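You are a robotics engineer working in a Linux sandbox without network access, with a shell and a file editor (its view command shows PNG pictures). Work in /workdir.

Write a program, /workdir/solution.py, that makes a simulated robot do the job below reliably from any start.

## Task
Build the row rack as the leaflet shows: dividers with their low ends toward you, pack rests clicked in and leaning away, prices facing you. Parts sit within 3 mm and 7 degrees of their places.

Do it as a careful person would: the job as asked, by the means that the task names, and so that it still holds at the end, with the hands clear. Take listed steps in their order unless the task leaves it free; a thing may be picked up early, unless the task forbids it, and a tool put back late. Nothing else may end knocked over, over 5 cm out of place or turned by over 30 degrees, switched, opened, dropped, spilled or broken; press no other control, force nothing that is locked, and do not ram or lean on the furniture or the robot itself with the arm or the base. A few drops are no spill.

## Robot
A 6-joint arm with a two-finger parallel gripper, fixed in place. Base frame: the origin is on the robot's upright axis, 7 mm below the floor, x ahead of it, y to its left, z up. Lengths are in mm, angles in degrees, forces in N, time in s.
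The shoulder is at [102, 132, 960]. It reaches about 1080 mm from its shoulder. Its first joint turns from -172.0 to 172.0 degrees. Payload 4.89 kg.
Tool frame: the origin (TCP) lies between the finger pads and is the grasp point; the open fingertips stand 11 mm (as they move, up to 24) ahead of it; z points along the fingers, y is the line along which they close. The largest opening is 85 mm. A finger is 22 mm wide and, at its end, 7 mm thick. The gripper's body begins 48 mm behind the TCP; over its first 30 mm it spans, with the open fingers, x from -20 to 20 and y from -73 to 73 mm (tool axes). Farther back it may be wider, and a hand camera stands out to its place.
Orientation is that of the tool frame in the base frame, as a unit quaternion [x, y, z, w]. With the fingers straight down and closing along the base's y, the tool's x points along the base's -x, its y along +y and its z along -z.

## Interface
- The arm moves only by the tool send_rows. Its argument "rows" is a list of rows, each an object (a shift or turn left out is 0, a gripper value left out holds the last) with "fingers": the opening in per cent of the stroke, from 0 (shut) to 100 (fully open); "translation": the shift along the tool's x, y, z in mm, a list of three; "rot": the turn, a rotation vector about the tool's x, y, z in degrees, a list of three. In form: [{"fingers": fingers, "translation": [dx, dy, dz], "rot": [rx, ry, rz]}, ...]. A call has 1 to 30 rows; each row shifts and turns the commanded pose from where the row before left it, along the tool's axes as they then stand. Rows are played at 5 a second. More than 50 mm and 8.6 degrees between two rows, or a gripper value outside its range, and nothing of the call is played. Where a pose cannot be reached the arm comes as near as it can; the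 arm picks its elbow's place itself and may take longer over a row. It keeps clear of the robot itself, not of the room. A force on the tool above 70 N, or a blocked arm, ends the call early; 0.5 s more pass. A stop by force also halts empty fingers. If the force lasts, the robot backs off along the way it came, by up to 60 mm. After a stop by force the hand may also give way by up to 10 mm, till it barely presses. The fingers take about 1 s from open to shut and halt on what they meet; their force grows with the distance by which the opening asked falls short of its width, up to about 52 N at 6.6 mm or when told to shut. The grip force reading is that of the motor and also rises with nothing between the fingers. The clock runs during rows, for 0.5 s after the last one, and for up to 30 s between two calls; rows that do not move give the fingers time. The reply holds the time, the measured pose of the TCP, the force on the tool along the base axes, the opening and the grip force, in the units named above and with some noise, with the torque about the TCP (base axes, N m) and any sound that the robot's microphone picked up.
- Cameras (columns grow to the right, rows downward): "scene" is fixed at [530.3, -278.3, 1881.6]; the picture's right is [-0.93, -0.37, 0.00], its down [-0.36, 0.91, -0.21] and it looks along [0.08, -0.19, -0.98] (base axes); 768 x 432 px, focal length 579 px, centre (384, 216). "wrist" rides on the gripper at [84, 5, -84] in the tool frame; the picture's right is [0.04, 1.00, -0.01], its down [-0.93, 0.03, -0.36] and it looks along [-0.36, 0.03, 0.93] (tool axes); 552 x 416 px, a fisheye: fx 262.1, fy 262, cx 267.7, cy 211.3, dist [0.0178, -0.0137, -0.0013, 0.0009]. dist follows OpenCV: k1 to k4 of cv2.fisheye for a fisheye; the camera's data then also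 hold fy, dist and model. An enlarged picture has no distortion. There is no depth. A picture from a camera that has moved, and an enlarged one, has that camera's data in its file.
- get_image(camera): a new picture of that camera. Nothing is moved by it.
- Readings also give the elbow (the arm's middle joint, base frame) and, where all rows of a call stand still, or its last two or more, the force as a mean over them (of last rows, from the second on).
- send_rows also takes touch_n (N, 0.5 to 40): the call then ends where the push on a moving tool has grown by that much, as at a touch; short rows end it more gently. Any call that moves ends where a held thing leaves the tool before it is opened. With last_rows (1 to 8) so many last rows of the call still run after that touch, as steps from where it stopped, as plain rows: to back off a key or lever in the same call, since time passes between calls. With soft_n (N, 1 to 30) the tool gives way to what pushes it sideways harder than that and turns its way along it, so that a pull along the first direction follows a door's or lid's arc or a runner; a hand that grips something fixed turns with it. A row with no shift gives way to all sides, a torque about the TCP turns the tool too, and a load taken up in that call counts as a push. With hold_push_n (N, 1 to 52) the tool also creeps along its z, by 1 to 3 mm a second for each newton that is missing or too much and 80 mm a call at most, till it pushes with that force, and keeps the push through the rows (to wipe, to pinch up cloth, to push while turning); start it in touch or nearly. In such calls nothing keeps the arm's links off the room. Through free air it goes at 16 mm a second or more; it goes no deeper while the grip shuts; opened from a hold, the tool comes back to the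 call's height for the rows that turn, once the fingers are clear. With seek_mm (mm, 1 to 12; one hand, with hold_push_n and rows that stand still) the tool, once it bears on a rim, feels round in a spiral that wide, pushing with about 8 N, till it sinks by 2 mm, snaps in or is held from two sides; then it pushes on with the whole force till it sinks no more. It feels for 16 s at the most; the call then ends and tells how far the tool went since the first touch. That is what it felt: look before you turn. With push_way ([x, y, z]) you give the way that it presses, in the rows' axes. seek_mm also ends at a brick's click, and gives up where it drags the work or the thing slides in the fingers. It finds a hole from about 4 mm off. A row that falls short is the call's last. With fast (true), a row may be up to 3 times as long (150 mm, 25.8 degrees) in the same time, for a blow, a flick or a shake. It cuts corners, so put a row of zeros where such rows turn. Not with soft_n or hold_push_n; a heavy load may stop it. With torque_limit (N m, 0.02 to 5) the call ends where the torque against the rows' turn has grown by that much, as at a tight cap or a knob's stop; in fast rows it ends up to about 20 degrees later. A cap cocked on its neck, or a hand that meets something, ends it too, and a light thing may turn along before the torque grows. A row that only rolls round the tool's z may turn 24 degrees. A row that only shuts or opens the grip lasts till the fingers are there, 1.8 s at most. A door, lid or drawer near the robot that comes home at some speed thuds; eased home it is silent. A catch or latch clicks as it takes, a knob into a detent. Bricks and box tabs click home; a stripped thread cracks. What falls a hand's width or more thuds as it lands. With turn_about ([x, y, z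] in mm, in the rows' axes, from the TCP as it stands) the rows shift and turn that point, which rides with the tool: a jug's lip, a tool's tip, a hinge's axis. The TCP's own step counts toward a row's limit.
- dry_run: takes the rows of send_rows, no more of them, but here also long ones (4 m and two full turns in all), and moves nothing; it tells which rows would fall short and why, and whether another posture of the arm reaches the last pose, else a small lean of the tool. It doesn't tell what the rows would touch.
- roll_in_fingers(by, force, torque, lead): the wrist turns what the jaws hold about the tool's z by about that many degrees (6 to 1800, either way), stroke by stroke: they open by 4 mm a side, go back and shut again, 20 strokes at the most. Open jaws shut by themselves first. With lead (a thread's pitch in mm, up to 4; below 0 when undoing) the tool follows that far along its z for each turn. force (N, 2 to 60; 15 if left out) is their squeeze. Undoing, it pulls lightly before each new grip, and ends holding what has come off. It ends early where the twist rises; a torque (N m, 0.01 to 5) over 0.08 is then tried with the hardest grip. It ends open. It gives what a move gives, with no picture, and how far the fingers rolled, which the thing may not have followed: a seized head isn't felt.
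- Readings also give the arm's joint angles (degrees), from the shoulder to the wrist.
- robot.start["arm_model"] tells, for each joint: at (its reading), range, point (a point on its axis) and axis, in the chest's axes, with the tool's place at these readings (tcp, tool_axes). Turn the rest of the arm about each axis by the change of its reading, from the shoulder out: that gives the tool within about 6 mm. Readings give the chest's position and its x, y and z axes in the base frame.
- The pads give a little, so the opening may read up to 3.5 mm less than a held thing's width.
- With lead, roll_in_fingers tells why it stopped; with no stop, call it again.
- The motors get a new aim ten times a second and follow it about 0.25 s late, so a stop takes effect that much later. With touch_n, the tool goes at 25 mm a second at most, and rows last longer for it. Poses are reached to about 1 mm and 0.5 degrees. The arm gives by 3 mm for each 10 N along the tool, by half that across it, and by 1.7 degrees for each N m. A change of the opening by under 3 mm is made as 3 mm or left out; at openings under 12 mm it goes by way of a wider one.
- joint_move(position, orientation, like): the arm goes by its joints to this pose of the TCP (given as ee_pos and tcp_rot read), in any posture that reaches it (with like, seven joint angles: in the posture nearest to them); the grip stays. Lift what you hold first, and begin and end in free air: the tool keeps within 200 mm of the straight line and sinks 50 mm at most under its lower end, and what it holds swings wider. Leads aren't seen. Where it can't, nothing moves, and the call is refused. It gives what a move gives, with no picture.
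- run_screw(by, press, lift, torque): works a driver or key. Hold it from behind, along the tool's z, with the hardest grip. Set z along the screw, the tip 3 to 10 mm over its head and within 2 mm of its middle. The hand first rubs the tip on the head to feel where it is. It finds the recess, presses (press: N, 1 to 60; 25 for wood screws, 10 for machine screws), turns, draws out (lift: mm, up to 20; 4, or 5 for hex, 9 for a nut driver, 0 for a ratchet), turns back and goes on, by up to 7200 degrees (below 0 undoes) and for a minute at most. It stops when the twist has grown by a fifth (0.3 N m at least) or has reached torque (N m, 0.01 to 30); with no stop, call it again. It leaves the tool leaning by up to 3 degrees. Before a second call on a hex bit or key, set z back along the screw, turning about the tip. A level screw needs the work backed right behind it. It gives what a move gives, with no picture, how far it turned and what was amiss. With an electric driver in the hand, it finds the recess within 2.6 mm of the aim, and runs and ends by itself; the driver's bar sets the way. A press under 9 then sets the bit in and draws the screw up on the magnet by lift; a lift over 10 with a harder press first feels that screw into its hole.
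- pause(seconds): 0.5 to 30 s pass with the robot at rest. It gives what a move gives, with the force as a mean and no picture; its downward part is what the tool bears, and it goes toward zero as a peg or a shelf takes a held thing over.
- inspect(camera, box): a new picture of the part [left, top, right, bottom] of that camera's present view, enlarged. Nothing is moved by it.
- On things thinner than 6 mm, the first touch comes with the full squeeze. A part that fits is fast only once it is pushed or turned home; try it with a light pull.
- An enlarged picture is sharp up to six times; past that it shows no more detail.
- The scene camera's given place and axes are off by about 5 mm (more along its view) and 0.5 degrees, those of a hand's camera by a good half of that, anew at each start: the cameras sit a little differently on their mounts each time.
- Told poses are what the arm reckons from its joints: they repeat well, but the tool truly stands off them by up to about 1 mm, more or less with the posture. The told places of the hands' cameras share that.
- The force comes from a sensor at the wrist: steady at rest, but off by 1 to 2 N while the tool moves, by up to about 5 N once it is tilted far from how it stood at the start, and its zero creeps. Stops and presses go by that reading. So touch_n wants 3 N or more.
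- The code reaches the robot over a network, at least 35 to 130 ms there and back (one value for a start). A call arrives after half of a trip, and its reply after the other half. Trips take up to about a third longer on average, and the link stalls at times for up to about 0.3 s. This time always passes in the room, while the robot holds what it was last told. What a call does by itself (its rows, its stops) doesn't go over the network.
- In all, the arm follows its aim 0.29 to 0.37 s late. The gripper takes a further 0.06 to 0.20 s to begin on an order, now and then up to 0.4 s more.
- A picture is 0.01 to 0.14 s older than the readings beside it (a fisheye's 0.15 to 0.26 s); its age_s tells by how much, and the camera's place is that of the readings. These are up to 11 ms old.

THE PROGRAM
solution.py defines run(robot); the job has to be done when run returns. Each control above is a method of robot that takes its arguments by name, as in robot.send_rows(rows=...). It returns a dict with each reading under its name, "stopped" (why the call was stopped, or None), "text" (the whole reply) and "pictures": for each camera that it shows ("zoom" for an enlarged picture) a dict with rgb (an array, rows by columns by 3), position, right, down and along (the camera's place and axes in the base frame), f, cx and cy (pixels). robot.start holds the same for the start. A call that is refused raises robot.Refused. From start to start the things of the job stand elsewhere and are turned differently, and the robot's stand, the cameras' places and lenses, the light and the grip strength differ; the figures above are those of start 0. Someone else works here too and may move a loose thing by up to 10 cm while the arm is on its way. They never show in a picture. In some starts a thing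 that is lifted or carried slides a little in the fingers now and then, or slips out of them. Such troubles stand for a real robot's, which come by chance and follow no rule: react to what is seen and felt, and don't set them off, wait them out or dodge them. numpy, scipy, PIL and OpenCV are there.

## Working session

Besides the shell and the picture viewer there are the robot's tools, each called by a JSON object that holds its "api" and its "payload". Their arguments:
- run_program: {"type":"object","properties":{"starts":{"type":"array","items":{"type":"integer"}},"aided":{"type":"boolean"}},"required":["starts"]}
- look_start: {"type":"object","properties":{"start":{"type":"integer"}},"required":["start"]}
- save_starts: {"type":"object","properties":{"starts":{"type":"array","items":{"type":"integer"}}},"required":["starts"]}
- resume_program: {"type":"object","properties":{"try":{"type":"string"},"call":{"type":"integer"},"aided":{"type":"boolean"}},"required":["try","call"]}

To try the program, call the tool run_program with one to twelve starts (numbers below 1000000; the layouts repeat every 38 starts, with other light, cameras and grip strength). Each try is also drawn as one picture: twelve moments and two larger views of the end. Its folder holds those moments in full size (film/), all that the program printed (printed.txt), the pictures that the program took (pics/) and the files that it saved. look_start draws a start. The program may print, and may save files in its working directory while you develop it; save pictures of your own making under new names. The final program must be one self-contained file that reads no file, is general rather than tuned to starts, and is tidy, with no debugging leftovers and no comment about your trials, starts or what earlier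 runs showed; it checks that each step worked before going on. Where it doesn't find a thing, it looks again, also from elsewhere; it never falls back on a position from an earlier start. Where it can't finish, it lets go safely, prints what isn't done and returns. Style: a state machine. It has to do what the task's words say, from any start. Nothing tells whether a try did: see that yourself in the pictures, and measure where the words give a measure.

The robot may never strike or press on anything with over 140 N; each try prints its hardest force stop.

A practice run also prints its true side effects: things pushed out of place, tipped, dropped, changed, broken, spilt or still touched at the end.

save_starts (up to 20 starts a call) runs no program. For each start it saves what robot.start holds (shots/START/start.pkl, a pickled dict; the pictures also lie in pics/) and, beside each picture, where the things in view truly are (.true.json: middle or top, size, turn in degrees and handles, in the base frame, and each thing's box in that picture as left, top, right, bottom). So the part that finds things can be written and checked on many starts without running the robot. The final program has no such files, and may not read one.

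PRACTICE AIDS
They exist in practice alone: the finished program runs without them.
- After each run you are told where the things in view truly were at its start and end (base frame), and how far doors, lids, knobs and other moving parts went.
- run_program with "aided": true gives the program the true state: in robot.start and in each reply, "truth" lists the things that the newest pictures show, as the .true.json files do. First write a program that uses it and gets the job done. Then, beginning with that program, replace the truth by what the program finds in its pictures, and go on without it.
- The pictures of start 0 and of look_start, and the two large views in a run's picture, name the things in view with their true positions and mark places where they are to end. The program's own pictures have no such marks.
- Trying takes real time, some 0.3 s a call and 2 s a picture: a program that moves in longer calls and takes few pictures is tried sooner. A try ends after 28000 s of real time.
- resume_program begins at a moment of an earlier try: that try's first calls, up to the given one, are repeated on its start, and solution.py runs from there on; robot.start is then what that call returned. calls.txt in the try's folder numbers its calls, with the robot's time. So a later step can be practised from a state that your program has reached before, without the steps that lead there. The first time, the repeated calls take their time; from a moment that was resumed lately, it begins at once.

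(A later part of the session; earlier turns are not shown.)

View /tmp/m.png

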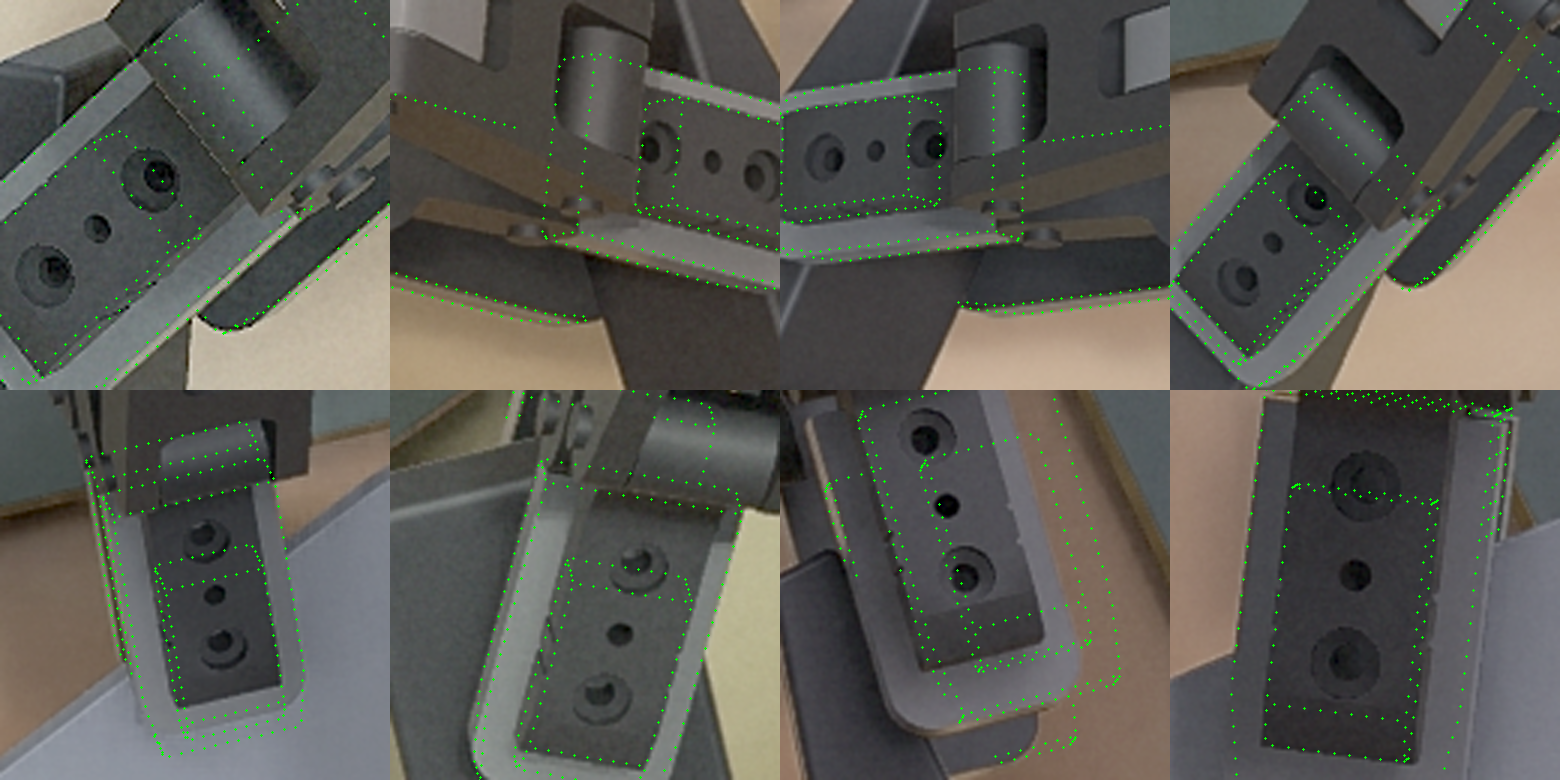

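```bash
cd /workdir && wc -l src/*.py dev/*.py && cat src/10_geom.py src/20_arm.py
```

```text
   209 src/10_geom.py
   195 src/20_arm.py
   282 src/30_vision.py
   147 src/40_kit.py
   210 src/50_world.py
   118 src/60_survey.py
   150 src/65_find.py
    27 src/66_clutter.py
    88 src/67_track.py
   128 src/70_plan.py
   142 src/80_handle.py
   186 src/90_job.py
    92 dev/arm_old.py
    16 dev/collect.py
    13 dev/drop.py
    47 dev/ex2_lib.py
    45 dev/ex3.py
     9 dev/ex3_lib.py
    20 dev/ex4.py
    29 dev/ex5.py
    53 dev/ex6.py
    49 dev/ex_base.py
    29 dev/fit1.py
    29 dev/fit2.py
     6 dev/fit3.py
   147 dev/geom_old.py
   103 dev/hook.py
     9 dev/layouts.py
    15 dev/leaf.py
    43 dev/lib.py
    15 dev/ortho.py
    13 dev/reach.py
    14 dev/reach2.py
    14 dev/reachdata.py
     4 dev/rep.py
    66 dev/shapefit.py
     8 dev/t_base.py
    17 dev/t_blob.py
    12 dev/t_board.py
    12 dev/t_cal.py
    17 dev/t_col.py
    11 dev/t_crop.py
    15 dev/t_dims.py
    13 dev/t_fail.py
    34 dev/t_fing.py
    16 dev/t_hue.py
    12 dev/t_inspect.py
    16 dev/t_leaf.py
    20 dev/t_mem.py
     6 dev/t_off.py
    19 dev/t_plan.py
    12 dev/t_relief.py
    37 dev/t_rest.py
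     4 dev/t_show.py
    19 dev/t_stock.py
    11 dev/t_survey.py
    12 dev/tops.py
    14 dev/truth.py
     9 dev/v.py
  3108 total
import collections
import enum
import functools
import itertools

import cv2
import numpy as np
from scipy import ndimage
from scipy.optimize import least_squares
from scipy.spatial import ConvexHull, KDTree
from scipy.spatial.transform import Rotation

X, Y, Z = np.eye(3)


class Trouble(Exception):
    """A step did not work out."""


class Dropped(Trouble):
    """The part is no longer between the fingers."""


# --------------------------------------------------------------------------- poses (4 x 4, mm and degrees)

def unit(v):
    v = np.asarray(v, float)
    return v / np.maximum(np.linalg.norm(v, axis=-1, keepdims=True), 1e-9)


def dot(a, b):
    return (a * b).sum(axis=-1)


def ramp(value, zero, one):
    return np.clip((value - zero) / (one - zero), 0, 1)


def pose(rotation=None, position=(0, 0, 0)):
    T = np.eye(4)
    if rotation is not None:
        T[:3, :3] = rotation
    T[:3, 3] = position
    return T


def frame(x, z, position=(0, 0, 0)):
    return pose(np.column_stack([x, np.cross(z, x), z]), position)


def shift(x=0.0, y=0.0, z=0.0):
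    return pose(None, (x, y, z))


def turn(rotvec):
    return pose(cv2.Rodrigues(np.radians(np.asarray(rotvec, float)))[0])


def rotvec_of(T):
    return Rotation.from_matrix(T[:3, :3]).as_rotvec(degrees=True)


def twist(six):
    """The pose made of a shift (first three values) and a rotation vector (next three)."""
    return shift(*six[:3]) @ turn(six[3:6])


def inverse(T):
    return np.linalg.inv(T)


def apply(T, points):
    """Points moved by one pose, or by each of a stack of poses."""
    moved = np.asarray(points, float) @ np.swapaxes(T[..., :3, :3], -1, -2)
    return moved + (T[:, None, :3, 3] if T.ndim == 3 and moved.ndim == 3 else T[..., :3, 3])


def gap(A, B):
    """Distance and angle between two poses."""
    D = inverse(A) @ B
    return np.linalg.norm(D[:3, 3]), np.degrees(np.arccos(np.clip((np.trace(D) - 2) / 2, -1, 1)))


def blend(A, B, share):
    T = A @ turn(share * rotvec_of(inverse(A) @ B))
    T[:3, 3] = A[:3, 3] + share * (B[:3, 3] - A[:3, 3])
    return T


def heading(v):
    return np.degrees(np.arctan2(v[1], v[0]))


def levelled(T):
    return shift(*T[:3, 3]) @ turn(Z * heading(T[:3, 0]))


def angle_between(a, b):
    return np.degrees(np.arccos(np.clip(dot(unit(a), unit(b)), -1, 1)))


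def grid(x, y, z):
    return np.array(list(itertools.product(x, y, z)), float)


def disc(radius, step):
    """Level offsets within a radius."""
    steps = np.arange(-(radius // step), radius // step + 1) * step
    offsets = grid(steps, steps, [0])
    return offsets[np.linalg.norm(offsets, axis=1) <= radius]


# --------------------------------------------------------------------------- shapes

def block(cx, cy, length, width, z):
    return grid((cx - length / 2, cx + length / 2), (cy - width / 2, cy + width / 2), z)


def rim(cx, cy, length, width, z):
    return block(cx, cy, length, width, (z,))[[0, 1, 3, 2]]


def rounded(corners):
    """Outline of a convex polygon given as (x, y, corner radius)."""
    corners = np.array(corners, float)
    outline = []
    for i, (x, y, radius) in enumerate(corners):
        here = np.array([x, y])
        a, b = unit(corners[i - 1, :2] - here), unit(corners[(i + 1) % len(corners), :2] - here)
        half = np.arccos(a @ b) / 2
        centre = here + unit(a + b) * radius / np.sin(half)
        first, last = (here + d * radius / np.tan(half) - centre for d in (a, b))
        outline += [centre + radius * unit(first + t * (last - first)) for t in np.linspace(0, 1, 5 if radius else 1)]
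    return np.array(outline)


class Shape:
    """Convex solids with holes in their tops, and points along the edges that a camera can make out."""

    def __init__(self, solids, rims=(), spacing=3.0, scale=1.0):
        self.scale = scale
        self.solids = [scale * np.asarray(solid, float) for solid in solids]
        self.rims = [scale * loop for loop in rims]
        self.corners = np.vstack(self.solids)
        self.middle = (self.corners.min(axis=0) + self.corners.max(axis=0)) / 2
        self.radius = np.linalg.norm(self.corners - self.middle, axis=1).max()
        self.planes, edges = [], []
        for solid in self.solids:
            hull = ConvexHull(solid)
            self.planes.append(np.unique(hull.equations.round(5), axis=0))
            for i, j in ((i, j) for i, row in enumerate(hull.neighbors) for j in row if j > i):
                first, second = hull.equations[i, :3], hull.equations[j, :3]
                if first @ second < 0.9999:
                    a, b = np.intersect1d(hull.simplices[i], hull.simplices[j])
                    edges.append((solid[a], solid[b], first, second))
        for loop in self.rims:
            edges += [(a, b, Z, unit(np.cross(b - a, Z))) for a, b in zip(loop, np.roll(loop, -1, axis=0))]
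        rows = []
        for a, b, first, second in edges:
            count = int(round(np.linalg.norm(b - a) / spacing))
            rows += [(a + (b - a) * (i + 0.5) / count, unit(b - a), first, second) for i in range(count)]
        self.points, self.tangents, self.side_a, self.side_b = (np.array(column) for column in zip(*rows))
        self.sharp = dot(self.side_a, self.side_b) < 0.85
        self.on_top = np.maximum(self.side_a[:, 2], self.side_b[:, 2]) > 0.999

    def distance(self, points):
        """About how far points (in the shape's frame) lie outside the shape; negative inside."""
        return np.min([(points @ p[:, :3].T + p[:, 3]).max(axis=-1) for p in self.planes], axis=0)

    def hides(self, eye, points, grow=-0.15):
        """Which points (in the shape's frame) the shape hides from the eye."""
        hidden = False
        for planes in self.planes:
            start = points @ planes[:, :3].T + planes[:, 3] - grow
            slope = (eye - points) @ planes[:, :3].T + 1e-9
            cross = -start / slope
            enter = np.where(slope < 0, cross, 0).max(axis=-1, initial=0)
            leave = np.where(slope > 0, cross, 1).min(axis=-1)
            hidden = hidden | ((enter < leave) & (leave < 1))
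        return hidden

    def salience(self, eye):
        """How well each edge point shows from the eye: 1 on an outline, less on a crease, 0 if hidden."""
        sight = unit(eye - self.points)
        a, b = dot(sight, self.side_a), dot(sight, self.side_b)
        shown = (np.maximum(a, b) > 0) & ~self.hides(eye, self.points)
        return shown * np.where(np.minimum(a, b) < 0, 1.0, 0.4 * self.sharp)


class Thing:
    """A shape at a pose."""

    def __init__(self, shape, T):
        self.shape, self.T = shape, T

    @property
    def middle(self):
        return apply(self.T, self.shape.middle)

    @property
    def corners(self):
        return apply(self.T, self.shape.corners)

    def hides(self, eye, points, grow=0.3):
        eye, points = (apply(inverse(self.T), p) for p in (eye, points))
        near = np.linalg.norm(np.cross(unit(points - eye), self.shape.middle - eye), axis=-1) < self.shape.radius + grow
        if near.any():
            near[near] = self.shape.hides(eye, points[near], grow)
        return near


# --------------------------------------------------------------------------- the arm and the hand

STROKE = 85.0                 # largest opening of the fingers
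PAD = 22.0                    # width of a finger
CLEARANCE = 12.0              # how much wider than a part the fingers are opened
ROW_MM, ROW_DEG = 40.0, 7.5   # longest step of one row
LINK_RADIUS = 62.0            # spheres of this size wrap the forearm and the wrist
STAND = (92, 215, -174)       # the front top corner of the robot's stand, from its first joint
GIVE = (0.2, 0.2, 0.45)       # how far the arm gives along the tool's axes, in mm for each newton
STILL = {"translation": [0, 0, 0]}


class Kinematics:
    """Closed-form kinematics of the six-joint arm, elbow up, for stacks of poses; lengths from the arm model."""

    def __init__(self, start):
        model = start["arm_model"]
        points = np.delete(np.array(model["point"], float), 2, axis=0) + start["chest position"]
        axes = unit(np.delete(np.array(model["axis"], float), 2, axis=0))
        tcp = np.array(model["tcp"]) + start["chest position"]
        self.origin = points[0]
        self.upper, self.fore = (np.linalg.norm(np.cross(points[i + 1] - points[i], axes[1])) for i in (1, 2))
        self.side = (points[4] - self.origin) @ axes[1]
        self.link = abs((tcp - points[4]) @ axes[4])
        self.tool = (tcp - points[4]) @ axes[5]
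        self.low, self.high = np.delete(np.array(model["range"], float), 2, axis=0).T + [[2.5], [-2.5]]
        self.low[::2], self.high[::2] = (-102, 14, 18), (102, 157, 162)   # facing ahead, neither stretched nor folded

    @staticmethod
    def _axes(q1, pitch):
        out = np.cos(q1)[:, None] * X + np.sin(q1)[:, None] * Y
        return out, np.cross(Z, out), out * np.cos(pitch)[:, None] - Z * np.sin(pitch)[:, None]

    def _links(self, q):
        q1, q2, q3, q4 = np.radians(q[:, :4]).T
        out, across, link = self._axes(q1, q2 + q3 - q4)
        elbow = self.origin + self.upper * (out * np.sin(q2)[:, None] + Z * np.cos(q2)[:, None])
        wrist = elbow + self.fore * (out * np.sin(q2 + q3)[:, None] + Z * np.cos(q2 + q3)[:, None])
        return elbow, wrist, across, link

    def forward(self, q):
        _, wrist, across, link = self._links(q)
        q5, q6 = np.radians(q[:, 4:]).T[..., None]
        z = across * np.cos(q5) - np.cross(link, across) * np.sin(q5)
        x = -link * np.cos(q6) - np.cross(z, link) * np.sin(q6)
        tcp = wrist + self.side * across + self.link * link + self.tool * z
        return np.array([frame(*row) for row in zip(x, z, tcp)])

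    def solve(self, poses):
        """Joint angles for tool poses, and the degrees left to the nearest limit (negative: out of reach)."""
        x, y, z, tcp = np.moveaxis(poses[:, :3], 2, 0)
        centre = tcp - self.tool * z - self.origin
        radius = np.maximum(np.hypot(centre[:, 0], centre[:, 1]), self.side)
        q1 = np.arctan2(centre[:, 1], centre[:, 0]) - np.arcsin(self.side / radius)
        pitch = np.arctan2(-z[:, 0] * np.cos(q1) - z[:, 1] * np.sin(q1), -z[:, 2])
        out, across, link = self._axes(q1, pitch)
        wrist = centre - self.link * link - self.side * across
        far, up = dot(wrist, out), wrist[:, 2]
        bend = np.clip((far ** 2 + up ** 2 - self.upper ** 2 - self.fore ** 2) / (2 * self.upper * self.fore), -1, 1)
        q3 = np.arccos(bend)
        q2 = np.arctan2(far, up) - np.arctan2(self.fore * np.sin(q3), self.upper + self.fore * bend)
        q5, q6 = np.arccos(np.clip(dot(z, across), -1, 1)), np.arctan2(dot(y, link), -dot(x, link))
        q = np.degrees(np.column_stack([q1, q2, q3, q2 + q3 - pitch, q5, q6]))
        off_stand = [np.linalg.norm(np.maximum(np.column_stack([p[:, 0], np.abs(p[:, 1]), p[:, 2]]) - STAND, 0), axis=1)
                     for p in (wrist, centre, tcp - self.origin)]
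        off_forearm = np.maximum(225 - q[:, 3], 138 - q[:, 4])
        off_wrist = 144 + 20 * np.sin(q6 - np.radians(53)) ** 2 - q[:, 4]
        off_body = np.minimum(np.min(off_stand, axis=0) - 88, far - 160) / 3
        return q, np.min([*(q - self.low).T, *(self.high - q).T, off_forearm, off_wrist, off_body], axis=0)

    def spheres(self, q):
        """Centres of the spheres along the forearm and the wrist."""
        elbow, wrist, across, link = self._links(q)
        centres = [elbow + t * (wrist - elbow) for t in np.linspace(0, 1, 7)]
        centres += [wrist + 0.5 * self.side * across]
        centres += [wrist + self.side * across + t * self.link * link for t in (0, 0.5, 1)]
        return np.stack(centres, axis=1)


def tip_ahead(opening):
    """How far the fingertips stand ahead of the TCP."""
    return np.sqrt(57.15 ** 2 - (opening / 2 - 5.3) ** 2) - 32.6


class Hand:
    """The gripper's outline in the tool frame, with the fingers anywhere between two openings."""

    def __init__(self, camera, narrow, wide):
        def fingers(profile):
            return [[(s * x, side * (opening / 2 + y), tip_ahead(opening) - back)
                     for opening in (narrow, wide) for x, y, back in profile for s in (-1, 1)] for side in (-1, 1)]

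        pads = fingers([(11, 0, 0), (11, 7, 0), (11, 0, 38), (11, 7, 38)])
        backs = fingers([(7.5, 7, 5), (7.5, 13, 11), (7.5, 7, 50), (7.5, 31, 45), (7.5, 33, 52)])
        links = fingers([(19.5, 0, 41), (19.5, 5, 37), (19.5, 13, 38), (13.5, 32, 45), (19.5, 0, 52)])
        links = [np.vstack([link, grid((-19.5, 19.5), (side * 8, side * 68), [-85])])
                 for link, side in zip(links, (-1, 1))]
        ring = np.radians(np.arange(0, 360, 22.5))
        body = [[(r * np.cos(a), r * np.sin(a), z) for a in ring for r, z in ((43, -80), (43, -190), (46, -290))],
                np.vstack([block(0, 0, 60, 50, [-48]), block(0, 0, 86, 70, [-56, -80])]),
                grid((-55, -30), (-14, 14), (-115, -74)),
                grid((30, camera[0] + 24), (camera[1] - 17, camera[1] + 17), (camera[2] - 30, camera[2] + 9))]
        self.shape = Shape(pads + backs + links + body, spacing=50)
        near, far = Shape(pads + backs, spacing=4), Shape(links + body, spacing=14)
        self.finger_points, self.body_points = (np.vstack([s.points, s.corners]) for s in (near, far))


class Arm:
    """Sends the tool along poses and keeps the newest readings."""

    def __init__(self, robot):
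        self.robot = robot
        self.kinematics = Kinematics(robot.start)
        self.heard = ""
        self.read(robot.start)
        self.aim, self.doubt = self.tool, 0.0   # the commanded pose, and how little it is to be trusted
        self.bad_poses = []                     # where the hand has failed to take or to put a part
        self.camera = inverse(self.tool) @ camera_pose(robot.start["pictures"]["wrist"])
        self._hand = functools.lru_cache(None)(functools.partial(Hand, self.camera[:3, 3]))

    def hand(self, narrow, wide=None):
        return self._hand(round(narrow), round(narrow if wide is None else wide))

    def read(self, reply):
        self.tool = pose(Rotation.from_quat(reply["tcp_rot"]).as_matrix(), reply["ee_pos"])
        self.joints = np.delete(np.array(reply["joint angles"], float), 2)
        self.force = np.array(reply.get("mean force", reply["force"]), float)
        self.opening = reply["opening"]
        self.stopped = reply.get("stopped") or ""
        self.heard += str(reply.get("heard", ""))

    def send(self, rows, **options):
        try:
            reply = self.robot.send_rows(rows=rows, **options)
        except self.robot.Refused as refusal:
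            raise Trouble(f"a move was refused ({refusal})") from refusal
        self.read(reply)
        if self.stopped or "hold_push_n" in options or "out of reach" in reply["text"]:
            self.aim, self.doubt = self.tool, 1.0
        if "left the tool" in self.stopped:
            raise Dropped("the part slipped out of the fingers")
        if "out of reach" in reply["text"]:
            raise Trouble("the arm fell short of its aim")
        if self.stopped and not options:
            raise Trouble(f"the arm was {self.stopped}")

    def rows(self, poses):
        steps = [inverse(before) @ after for before, after in zip([self.aim, *poses], poses)]
        return [{"translation": step[:3, 3].tolist(), "rot": rotvec_of(step).tolist()} for step in steps]

    def can_follow(self, poses):
        return "fall short" not in self.robot.dry_run(rows=self.rows(poses[::-1 - len(poses) // 30][::-1]))["text"]

    def follow(self, poses, opening=None, settle=2, **options):
        """Passes through the poses, one row each, and tells whether a touch ended the move."""
        rows = self.rows(poses)
        if opening is not None:
            rows[0]["fingers"] = 100 * min(opening / STROKE, 1.0)
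        rows += [STILL] * settle
        for i in range(0, len(rows), 30):
            self.send(rows[i:i + 30], **options)
            if self.stopped:
                return True
            self.aim = poses[:i + 30][-1]
        return False

    def steps(self, start, end, mm=ROW_MM):
        distance, angle = gap(start, end)
        count = int(max(distance / mm, angle / ROW_DEG)) + 1
        return [blend(start, end, (i + 1) / count) for i in range(count)]

    def line(self, T, mm=15.0, **options):
        return self.follow(self.steps(self.aim, T, mm), **options)

    def nudge(self, offset, mm=15.0, **options):
        return self.line(shift(*offset) @ self.aim, mm, **options)

    def push(self, way, newtons, **options):
        self.send([STILL] * 5, hold_push_n=newtons, push_way=(way @ self.tool[:3, :3]).tolist(), **options)

    def ease(self, free):
        """Backs off till the force is about the one read in free air."""
        for _ in range(4):
            if np.linalg.norm(self.force - free) > 2.5:
                self.nudge(self.tool[:3, :3] @ (GIVE * ((self.force - free) @ self.tool[:3, :3])))

    def settle_aim(self):
        """In free air the tool stands where it is commanded, so its readings correct a doubtful aim."""
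        self.aim = blend(self.aim, self.tool, self.doubt)
        self.doubt /= 1 + self.doubt

    def grip(self, opening):
        self.send([{"fingers": 100 * min(opening / STROKE, 1.0)}])
```

```bash
cd /workdir && cat src/30_vision.py src/40_kit.py
```

```text
# --------------------------------------------------------------------------- pictures

BINS = 8          # edge directions that the coarse search tells apart
BORDER = 120      # cells of padding round an evidence map
UNSEEN = 0.3      # evidence granted to an edge that no picture shows


def camera_pose(picture):
    axes = np.column_stack([picture["right"], picture["down"], picture["along"]])
    return pose(Rotation.from_matrix(axes).as_matrix(), picture["position"])


def sample(image, uv):
    """The image's values at a table of sub-pixel places."""
    uv = uv.astype(np.float32)
    return cv2.remap(image, uv[..., 0], uv[..., 1], cv2.INTER_LINEAR, borderMode=cv2.BORDER_REPLICATE)


class View:
    """A picture without distortion, its camera, and what of the robot stands in its way."""

    def __init__(self, picture, mount, tint, arm):
        self.rgb = np.asarray(picture["rgb"], np.float32)
        self.tone, self.blurred = np.sqrt(self.rgb + 4), {}
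        self.size = np.array(self.rgb.shape[1::-1])
        self.f, self.centre = picture["f"], np.array([picture["cx"], picture["cy"]]) - 0.5
        self.told, self.mount, self.tint = camera_pose(picture), mount, tint
        self.in_front = [Thing(arm.hand(arm.opening).shape, arm.tool)]
        self.spheres = arm.kinematics.spheres(arm.joints[None])[0]

    @property
    def camera(self):
        return self.told @ twist(self.mount)

    @property
    def eye(self):
        return self.camera[:3, 3]

    def project(self, points, camera=None):
        seen = apply(inverse(self.camera if camera is None else camera), points)
        return self.f * seen[..., :2] / np.maximum(seen[..., 2:], 1) + self.centre

    def rays(self, uv):
        return np.insert((uv - self.centre) / self.f, 2, 1, axis=-1) @ self.camera[:3, :3].T

    def magnification(self, point):
        """Pixels to a millimetre at a point."""
        return self.f / max(apply(inverse(self.camera), point)[2], 0.5 * np.linalg.norm(point - self.eye))

    def shows(self, points, others=()):
        """Which points lie in the picture with neither the robot nor other things before them."""
        uv, eye = self.project(points), self.eye
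        shown = np.all((uv > 3) & (uv < self.size - 4), axis=-1)
        points = points[shown]
        along = unit(points - eye) @ (self.spheres - eye).T
        beside = dot(self.spheres - eye, self.spheres - eye) - along ** 2
        clear = ~np.any((along > 0) & (beside < LINK_RADIUS ** 2), axis=-1)
        for thing in self.in_front:
            clear &= ~thing.hides(eye, points, grow=1.0)
        for thing in others:
            clear &= ~thing.hides(eye, points)
        shown[shown] = clear
        return shown

    def colours(self, points):
        uv = np.clip(np.round(self.project(points)), 0, self.size - 1).astype(int)
        return self.rgb[uv[..., 1], uv[..., 0]] / self.tint

    def evidence(self, likeness, cell):
        """Coarse maps (0 to 255) of the edges in each direction, and last of a likeness, in cells of some pixels."""
        def shrink(image):
            image = cv2.GaussianBlur(image, (0, 0), max(0.45 * cell, 0.6))
            size = tuple(np.ceil(self.size / cell).astype(int).tolist())
            return cv2.warpAffine(image, np.eye(2, 3) / cell, size, borderMode=cv2.BORDER_REPLICATE)

        tone = shrink(self.tone)
        gx, gy = (cv2.Sobel(tone, cv2.CV_32F, *order) / 4 for order in ((1, 0), (0, 1)))
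        xx, xy, yy = dot(gx, gx), dot(gx, gy), dot(gy, gy)
        strength = np.sqrt(np.hypot(xx - yy, 2 * xy))
        strength = np.maximum(strength - 0.75 * cv2.GaussianBlur(strength, (0, 0), 1.5), 0)
        strength = strength / (strength + 0.45)
        direction = np.arctan2(2 * xy, xx - yy) / 2
        maps = [strength * np.cos(direction - np.pi * b / BINS) ** 8 for b in range(BINS)]
        maps = [np.maximum(m, 0.7 * cv2.dilate(m, None)) for m in maps] + [likeness(shrink(self.rgb) / self.tint)]
        maps = np.pad(maps, ((0, 0), (BORDER, BORDER), (BORDER, BORDER)), constant_values=UNSEEN)
        return (255 * maps).astype(np.uint8)

    def edges_near(self, uv, normals, reach, darkening):
        """Offsets (pixels) and strengths of the best edges along the normals; some have to darken that way."""
        step = max(1, round(reach / 12))
        if step not in self.blurred:
            self.blurred[step] = cv2.GaussianBlur(self.tone, (0, 0), 0.8 * step)
        tone = self.blurred[step]
        offsets = np.arange(-int(reach / step) - 2, int(reach / step) + 3) * step
        line = uv[:, None] + normals[:, None] * offsets[:, None]
        profile = sum(sample(tone, line + aside * normals[:, None, ::-1] * (1, -1)) for aside in (-2.5, 0, 2.5)) / 3
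        slope = profile[:, 2:] - profile[:, :-2]
        strength = np.linalg.norm(slope, axis=2)
        left, mid, right = strength[:, :-2], strength[:, 1:-1], strength[:, 2:]
        peak = (mid >= left) & (mid >= right) & ~(darkening[:, None] & (slope[:, 1:-1].sum(axis=2) > 0))
        best = (peak * np.sqrt(mid) * np.exp(-(offsets[2:-2] / reach) ** 2)).argmax(axis=1)
        left, mid, right, peak = (a[np.arange(len(best)), best] for a in (left, mid, right, peak))
        between = np.clip(0.5 * (left - right) / np.minimum(left - 2 * mid + right, -1e-6), -1, 1)
        return offsets[2:-2][best] + step * between, mid * peak


class Eyes:
    """Takes enlarged pictures of places, and keeps how each camera is found to sit and to tint what it sees."""

    def __init__(self, robot, arm):
        self.robot, self.arm = robot, arm
        self.lenses = robot.start["pictures"]
        self.mounts = {"wrist": np.zeros(6), "scene": np.zeros(6)}
        self.tints = {"wrist": np.ones(3), "scene": np.ones(3)}

    @property
    def scene_camera(self):
        return camera_pose(self.lenses["scene"]) @ twist(self.mounts["scene"])

    def pixels(self, camera, points):
        """Where points fall in a camera's whole picture, and that picture's size."""
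        lens = self.lenses[camera]
        seen = apply(inverse(self.scene_camera if camera == "scene" else self.arm.tool @ self.arm.camera), points)
        angle = np.minimum(np.arctan2(np.linalg.norm(seen[..., :2], axis=-1), seen[..., 2]), 0.9)
        radius = np.tan(angle) if camera == "scene" else angle
        uv = lens["f"] * unit(seen[..., :2]) * radius[..., None] + (lens["cx"], lens["cy"])
        return uv, np.array(np.shape(lens["rgb"])[1::-1])

    def view(self, camera, picture):
        return View(picture, self.mounts[camera], self.tints[camera], self.arm)

    def whole_scene(self):
        return self.view("scene", self.robot.get_image(camera="scene")["pictures"]["scene"])

    def zoom(self, camera, points, margin=10.0):
        """An enlarged picture that holds the points with some millimetres around them."""
        around = np.reshape(points, (-1, 1, 3)) + margin * np.vstack([np.eye(3), -np.eye(3)])
        uv, size = self.pixels(camera, around.reshape(-1, 3))
        low, high = np.clip(uv.min(axis=0), 0, size), np.clip(uv.max(axis=0), 0, size)
        widest = size if camera == "scene" else np.full(2, 0.9 * size.min())
        half = widest / 2 * np.clip(((high - low) / widest).max(), 0.17, 1)
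        centre = np.clip((low + high) / 2, half, size - half)
        box = np.round([*(centre - half), *(centre + half)]).astype(int).tolist()
        return self.view(camera, self.robot.inspect(camera=camera, box=box)["pictures"]["zoom"])


# --------------------------------------------------------------------------- matching shapes to pictures

def outline_in(view, shape, T, others, camera=None):
    """The edge points of a shape that a view shows: their numbers, weights, pixels and outward normals."""
    weights = shape.salience(apply(inverse(T), view.eye))
    points = apply(T, shape.points)
    chosen = np.flatnonzero(weights)
    chosen = chosen[view.shows(points[chosen], others)]
    uv, along, out = (view.project(points[chosen] + d[chosen] @ T[:3, :3].T, camera)
                      for d in (0 * points, shape.tangents, (shape.side_a + shape.side_b) * (1, 1, 0)))
    normals = unit(along - uv)[:, ::-1] * (1, -1)
    return chosen, weights[chosen], uv, normals * np.where(dot(normals, out - uv) < 0, -1, 1)[:, None]


def fit(views, shape, model, sigma, reaches, others=(), white=False):
    """Fits unknowns x with the spreads sigma to the edges seen; model(x) gives the shape's and the cameras' poses.

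    Edges are looked for within each of the reaches (mm) in turn. A white shape's top outshines what borders it.
    """
    sigma = np.asarray(sigma, float)
    x = np.zeros(len(sigma))
    for reach in reaches:
        T, cameras = model(x)
        matches = []
        for i, view in enumerate(views):
            chosen, weights, uv, normals = outline_in(view, shape, T, others, cameras[i])
            if len(chosen):
                zoom = view.magnification(apply(T, shape.points[chosen].mean(axis=0)))
                offsets, strength = view.edges_near(uv, normals, max(2.5, reach * zoom), shape.on_top[chosen] & white)
                weights = np.where(shape.on_top[chosen], 1.0, 0.2) if white else weights
                matches.append((i, shape.points[chosen], uv + normals * offsets[:, None], normals / max(zoom, 2.0),
                                weights * ramp(strength, 0.1, 0.5)))
        if not matches:
            break

        def misses(values):
            placed, seen_from = model(values)
            return np.concatenate([dot(views[j].project(apply(placed, points), seen_from[j]) - found, across)
                                   for j, points, found, across, _ in matches])

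        trust = np.concatenate([match[-1] for match in matches])
        miss = misses(x)
        slopes = np.column_stack([(misses(x + 1e-3 * axis) - miss) / 1e-3 for axis in np.eye(len(x))])
        for _ in range(4):
            weighted = slopes.T * (2 * trust / (1 + (miss / (0.7 * reach)) ** 2) ** 2)
            step = np.linalg.solve(weighted @ slopes + np.diag(sigma ** -2), weighted @ miss + x / sigma ** 2)
            x, miss = x - step, miss - slopes @ step
    return x


def refine(views, shape, T, sigma, reaches, others=(), white=False):
    """The pose near T that fits the pictures; sigma is the freedom along and about the shape's own axes."""
    cameras = [view.camera for view in views]

    def model(x):
        return T @ shift(*shape.middle) @ twist(x) @ shift(*-shape.middle), cameras

    return model(fit(views, shape, model, sigma, reaches, others, white))[0]


def support(views, shape, T, others=(), white=False, slack=0.7):
    """The share of a shape's visible edges that the pictures bear out to within some slack (mm)."""
    found, expected = 0.0, 5.0
    for view in views:
        chosen, weights, uv, normals = outline_in(view, shape, T, others)
        if len(chosen):
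            pixels = max(1.0, slack * view.magnification(apply(T, shape.points[chosen].mean(axis=0))))
            offsets, strength = view.edges_near(uv, normals, 3 * pixels, shape.on_top[chosen] & white)
            found += weights @ (ramp(np.abs(offsets), 1.6 * pixels, 0.8 * pixels) * ramp(strength, 0.15, 0.45))
            expected += weights.sum()
    return found / expected


def clearest(views, point, count):
    """The views that show a point's surroundings largest."""
    around = point + grid((-20, 20), (-20, 20), [0])
    worth = [view.shows(around).mean() * view.magnification(point) for view in views]
    return [views[i] for i in np.argsort(worth)[::-1][:count] if worth[i] > 0]


def resemblance(views, likeness, points, others=()):
    """The mean likeness with which the pictures show each of some points."""
    total, count = np.zeros(len(points)), np.full(len(points), 0.3)
    for view in views:
        shown = view.shows(points, others)
        total += shown * likeness(view.colours(points))
        count += shown
    return total / count


def search(views, shape, likeness, poses, offsets, cell, others=(), keep=6, count=72):
    """Tries each pose at each offset against coarse edge and colour maps; gives the best that differ."""
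    poses = np.asarray(poses)
    middles = apply(poses, shape.middle)
    middle = middles.mean(axis=0)
    inner = shape.points[np.linspace(0, len(shape.points) - 1, count // 3).astype(int)]
    inner = apply(poses, 0.6 * inner + 0.4 * shape.points.mean(axis=0))
    tangents = shape.tangents @ np.swapaxes(poses[:, :3, :3], 1, 2)
    points, rows = apply(poses, shape.points), np.arange(len(poses))[:, None]
    counted = np.full((len(poses), len(offsets)), count / 3, np.float32)
    total = 255 * UNSEEN * counted
    for view in views:
        uv = view.project(middle + offsets)
        inside = np.flatnonzero(np.all((uv > 0) & (uv < view.size), axis=1))
        if not len(inside):
            continue
        focus = middle + offsets[inside].mean(axis=0)
        pixels = max(cell * view.magnification(focus), 0.8)
        maps = view.evidence(likeness, pixels)
        stride = np.array([1, maps.shape[2]])
        tiles = np.round((middle + offsets[inside] - focus) / min(0.18 * np.linalg.norm(focus - view.eye), 100 * cell))
        for tile in np.unique(tiles, axis=0):
            members = inside[np.all(tiles == tile, axis=1)]
            here = offsets[members].mean(axis=0)
            salience = shape.salience(apply(inverse(poses), view.eye - here)[:, None]).cumsum(axis=1)
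            chosen = np.array([np.searchsorted(row, (np.arange(count) + 0.5) / count * row[-1]) for row in salience])
            probes = np.concatenate([points[rows, chosen], inner], axis=1) + here
            at = view.project(probes)
            along = view.project(probes[:, :count] + tangents[rows, chosen]) - at[:, :count]
            layer = np.full(at.shape[:2], BINS)
            layer[:, :count] = np.round(np.arctan2(along[..., 0], -along[..., 1]) * BINS / np.pi) % BINS
            cells = layer * maps[0].size + np.round(at / pixels + BORDER).astype(int) @ stride
            moves = view.project(middles[:, None] + offsets[members]) - view.project(middles[:, None] + here)
            moves = np.round(moves / pixels).astype(int) @ stride
            for i, shown in enumerate(view.shows(probes, others)):
                total[i, members] += maps.take(cells[i, shown, None] + moves[i], mode="clip").sum(0, np.uint16)
                counted[i, members] += shown.sum()
    scores, best = total / counted / 255, []
    while len(best) < keep and scores.max() > 0:
        i, j = np.unravel_index(scores.argmax(), scores.shape)
        best.append((float(scores[i, j]), shift(*offsets[j]) @ poses[i]))
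        turned = np.abs(poses[:, :3, :3] - poses[i, :3, :3]).max(axis=(1, 2))
        scores[np.ix_(turned < 0.3, np.linalg.norm(offsets - offsets[j], axis=1) < 4 * cell)] = 0
    return best


# --------------------------------------------------------------------------- the kit
# Sizes at scale 1. The base's and the board's frames lie at the middle of the base's top as the kit is laid out:
# x to the right, y away from the builder. A part's frame lies at the middle of its foot, with z up when it is fitted.

PITCH = 101.15
PLATE = 3.9
SLOT_DEPTH = 10.0
MAT_TOP, TABLE_TOP, HOLDER_TOP, HOLDER_FLOOR = -17.0, -26.0, -4.8, -14.3
DIVIDER_SLOTS = [((i - 1.5) * PITCH, 3.25) for i in range(4)]
FENCE_SLOTS = [((i - 1) * PITCH, -51.75) for i in range(3)]
SOCKETS = [((i - 1) * PITCH, 18.5) for i in range(3)]
REST_HOLDERS = [(233.7, -152.5), (233.7, 62.0), (-233.7, 62.0)]
DIVIDER_HOLDERS = [(side * 233.7 + step, -61.9) for side in (-1, 1) for step in (-23.85, 23.85)]
FENCE_HOLDERS = [((i - 1) * 119.2, -143.3) for i in range(3)]
TABLE = (-470.0, -420.0), (700.0, 270.0)
LEAFLET_FOOT, LEAFLET_SLOPE, LEAFLET_SIZE = (0.0, 135.0, -20.0), 60.0, (420.0, 305.0)
DRAWN_FENCES = [[(x + 32.2 * i, 69 - 8 * i, 0) for x in (-173.5, -39.5)] for i in range(3)]   # in its last drawings


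def base_shape(scale):
    holes = [(DIVIDER_SLOTS, 4.4, 95.7), (FENCE_SLOTS, 88.6, 4.4), (SOCKETS, 19.4, 13.5)]
    return Shape([block(0, 0, 324.4, 126.2, (MAT_TOP, 0))],
                 [rim(*at, length, width, 0) for places, length, width in holes for at in places], 3.0, scale)


def board_shape(scale):
    solids = [block(0, -33.5, 591, 295.6, (TABLE_TOP, MAT_TOP)), block(*FENCE_HOLDERS[1], 352.4, 21, (MAT_TOP, -2.2))]
    solids += [block(side * 233.7, -61.9, 76.3, 114.1, (MAT_TOP, -1.1)) for side in (-1, 1)]
    solids += [block(*at, 42, 34.2, (MAT_TOP, HOLDER_TOP)) for at in REST_HOLDERS]
    return Shape(solids, [rim(*at, 19.6, 13.8, HOLDER_TOP) for at in REST_HOLDERS], 4.0, scale)


def leaflet_shape(width, scale):
    return Shape([block(0, LEAFLET_SIZE[1] / 2, width, LEAFLET_SIZE[1], (-2, 0))], (), 6.0, scale)


def plate_shape(corners, scale):
    return Shape([[(x, y, z) for x, z in rounded(corners) for y in (-PLATE / 2, PLATE / 2)]], (), 2.5, scale)


def brightness(rgb):
    return ramp(rgb.min(axis=-1), 60, 170)


def anything(rgb):
    return np.full(rgb.shape[:-1], UNSEEN)


def chroma(rgb):
    """Colour without brightness, as a complex number: the angle is the hue, the size the saturation."""
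    return rgb @ np.exp(2j * np.pi * np.arange(3) / 3) / (rgb.max(axis=-1) + 12)


def paperiness(rgb):
    return ramp(rgb.min(axis=-1), 40, 80) * ramp(np.abs(chroma(rgb)), 0.16, 0.08)


def greyness(rgb):
    """Grey, but neither white like the base nor greenish like the board."""
    colour = chroma(rgb)
    green = np.real(colour / np.exp(2.4j))
    return ramp(rgb.max(axis=-1), 215, 170) * ramp(np.abs(colour), 0.3, 0.15) * ramp(green, 0.09, 0.045)


def blackness(rgb):
    return ramp(rgb.max(axis=-1), 150, 50) * greyness(rgb)


def hue_likeness(colour):
    return lambda rgb: ramp(np.abs(np.angle(chroma(rgb) / colour, deg=True)), 48, 18) * ramp(np.abs(chroma(rgb)), 0.15, 0.35)


class Kind:
    """A kind of part: its shape, the ways it lies on a flat top, and the ways to grip it."""

    def __init__(self, name, shape, arm):
        self.name, self.shape, self.arm = name, shape, arm
        self.probes = np.vstack([shape.corners, shape.points[::6]])
        self.grips, self.widths, self.costs = np.zeros((0, 4, 4)), np.zeros(0), np.zeros(0)
        self.lying = []
        self.turned_over = turn(Z * 180)   # turned like this, the part looks much the same

    def lies_on(self, *sides):
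        """Notes the poses in which the part lies on those faces of its hull that look most nearly to the sides."""
        faces = ConvexHull(self.shape.corners).equations
        for side in sides:
            down = faces[np.argmax(faces[:, :3] @ side), :3]
            T = inverse(frame(unit(np.cross(down, Z if abs(down[2]) < 0.9 else Y)), -down, self.shape.middle))
            self.lying.append(shift(z=-apply(T, self.shape.corners)[:, 2].min()) @ T)

    def add_grips(self, closing, width, way, anchors, depths, swing, cost=0.0, least_area=100):
        """Adds grips that come in along a way, or swung off it, and reach some depth past an anchor point."""
        scale = self.shape.scale
        hand, pad = self.arm.hand(scale * width + CLEARANCE), grid(range(-10, 11, 2), [0], range(-30, 0))
        found = []
        for anchor, depth, angle, side in itertools.product(anchors, depths, range(-swing, swing + 1, 8), (-1, 1)):
            z, tilt = apply(turn(closing * angle), unit(way)), np.radians(abs(angle))
            tip = scale * np.array(anchor) + z * (scale * depth - PAD / 2 * np.sin(tilt)) / np.cos(tilt)
            at_tip = frame(np.cross(side * closing, z), z, tip)
            grip = at_tip @ shift(z=-tip_ahead(scale * width))
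            area = 2 * np.sum(self.shape.distance(apply(at_tip, pad)) < 0)
            if area >= least_area and hand.shape.distance(apply(inverse(grip), self.probes)).min() > 2:
                found.append((grip, scale * width, cost + 40 * ramp(area, 420, 60) ** 2))
        old = (self.grips, self.widths, self.costs)
        self.grips, self.widths, self.costs = (np.concatenate(pair) for pair in zip(old, zip(*found)))


def rest_kind(scale, arm):
    """A wedge that leans toward +y, on a foot with a tenon under it."""
    wedge = [(x, y, z) for x in (-16.75, 16.75) for y, z in ((-11.8, 17.6), (11.8, 17.6), (14.8, 78.3), (6.9, 78.3))]
    tenon = np.vstack([block(0, 0, 19, 13.3, (1.9, 10)), block(0, 0, 17, 11.3, [0.4])])
    kind = Kind("pack rest", Shape([wedge, block(0, 0, 33.6, 29.8, (10, 17.6)), tenon], (), 2.0, scale), arm)
    front, back = unit((0, -0.94, 0.33)), unit((0, 1, 0.02))
    kind.lies_on(front, back, X, -X)
    kind.turned_over = shift(y=-2.5) @ turn(180 * unit((0, 0.15, 1))) @ shift(y=2.5)
    for way in (front, back):
        kind.add_grips(X, 33.6, way, [(0, 2.5, 38), (0, 4.5, 47)], (6.5, 4), 72)
        kind.add_grips(X, 33.6, way, [(0, 0, 16), (0, 1.5, 28)], (7, 3, 0, -3, -6), 56, 5)
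    kind.add_grips(X, 33.6, -Z, [(0, 4, 55)], (13,), 40)
    kind.add_grips(unit((0, 1, -0.16)), 18.5, X, [(0, 3.8, 46)], (10,), 64, 40)
    kind.add_grips(unit((0, 1, -0.16)), 18.5, -X, [(0, 3.8, 46)], (10,), 64, 40)
    return kind


def divider_kind(scale, arm):
    """A plate whose low end is at -x."""
    outline = [(-47.6, 0, 0), (47.6, 0, 0), (47.6, 71, 7.5), (19, 71, 15), (-47.6, 33.8, 3.5)]
    kind = Kind("divider", plate_shape(outline, scale), arm)
    kind.lies_on(Y, -Y)
    kind.add_grips(Y, PLATE, -Z, [(-8, 0, 42), (8, 0, 50), (28, 0, 56)], (11, 4), 56)
    for way in (Y, -Y):
        kind.add_grips(Z, 71, way, [(31, 0, 35.5)], (1.2,), 48, 40, 0)
    return kind


def fence_kind(scale, arm):
    """A plate whose price is on the face at -y."""
    kind = Kind("fence", plate_shape([(-43.6, 0, 0), (43.6, 0, 0), (43.6, 44, 5), (-43.6, 44, 5)], scale), arm)
    kind.lies_on(Y, -Y)
    kind.turned_over = np.eye(4)   # its outline doesn't tell its faces apart
    kind.add_grips(Y, PLATE, -Z, [(0, 0, 33)], (10, 4), 48)
    kind.add_grips(Y, PLATE, -Z, [(-26, 0, 33), (26, 0, 33)], (10, 4), 56, 8)
    for way in (Y, -Y):
        kind.add_grips(Z, 44, way, [(-27, 0, 22), (27, 0, 22)], (1.2,), 48, 40, 0)
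    return kind
```

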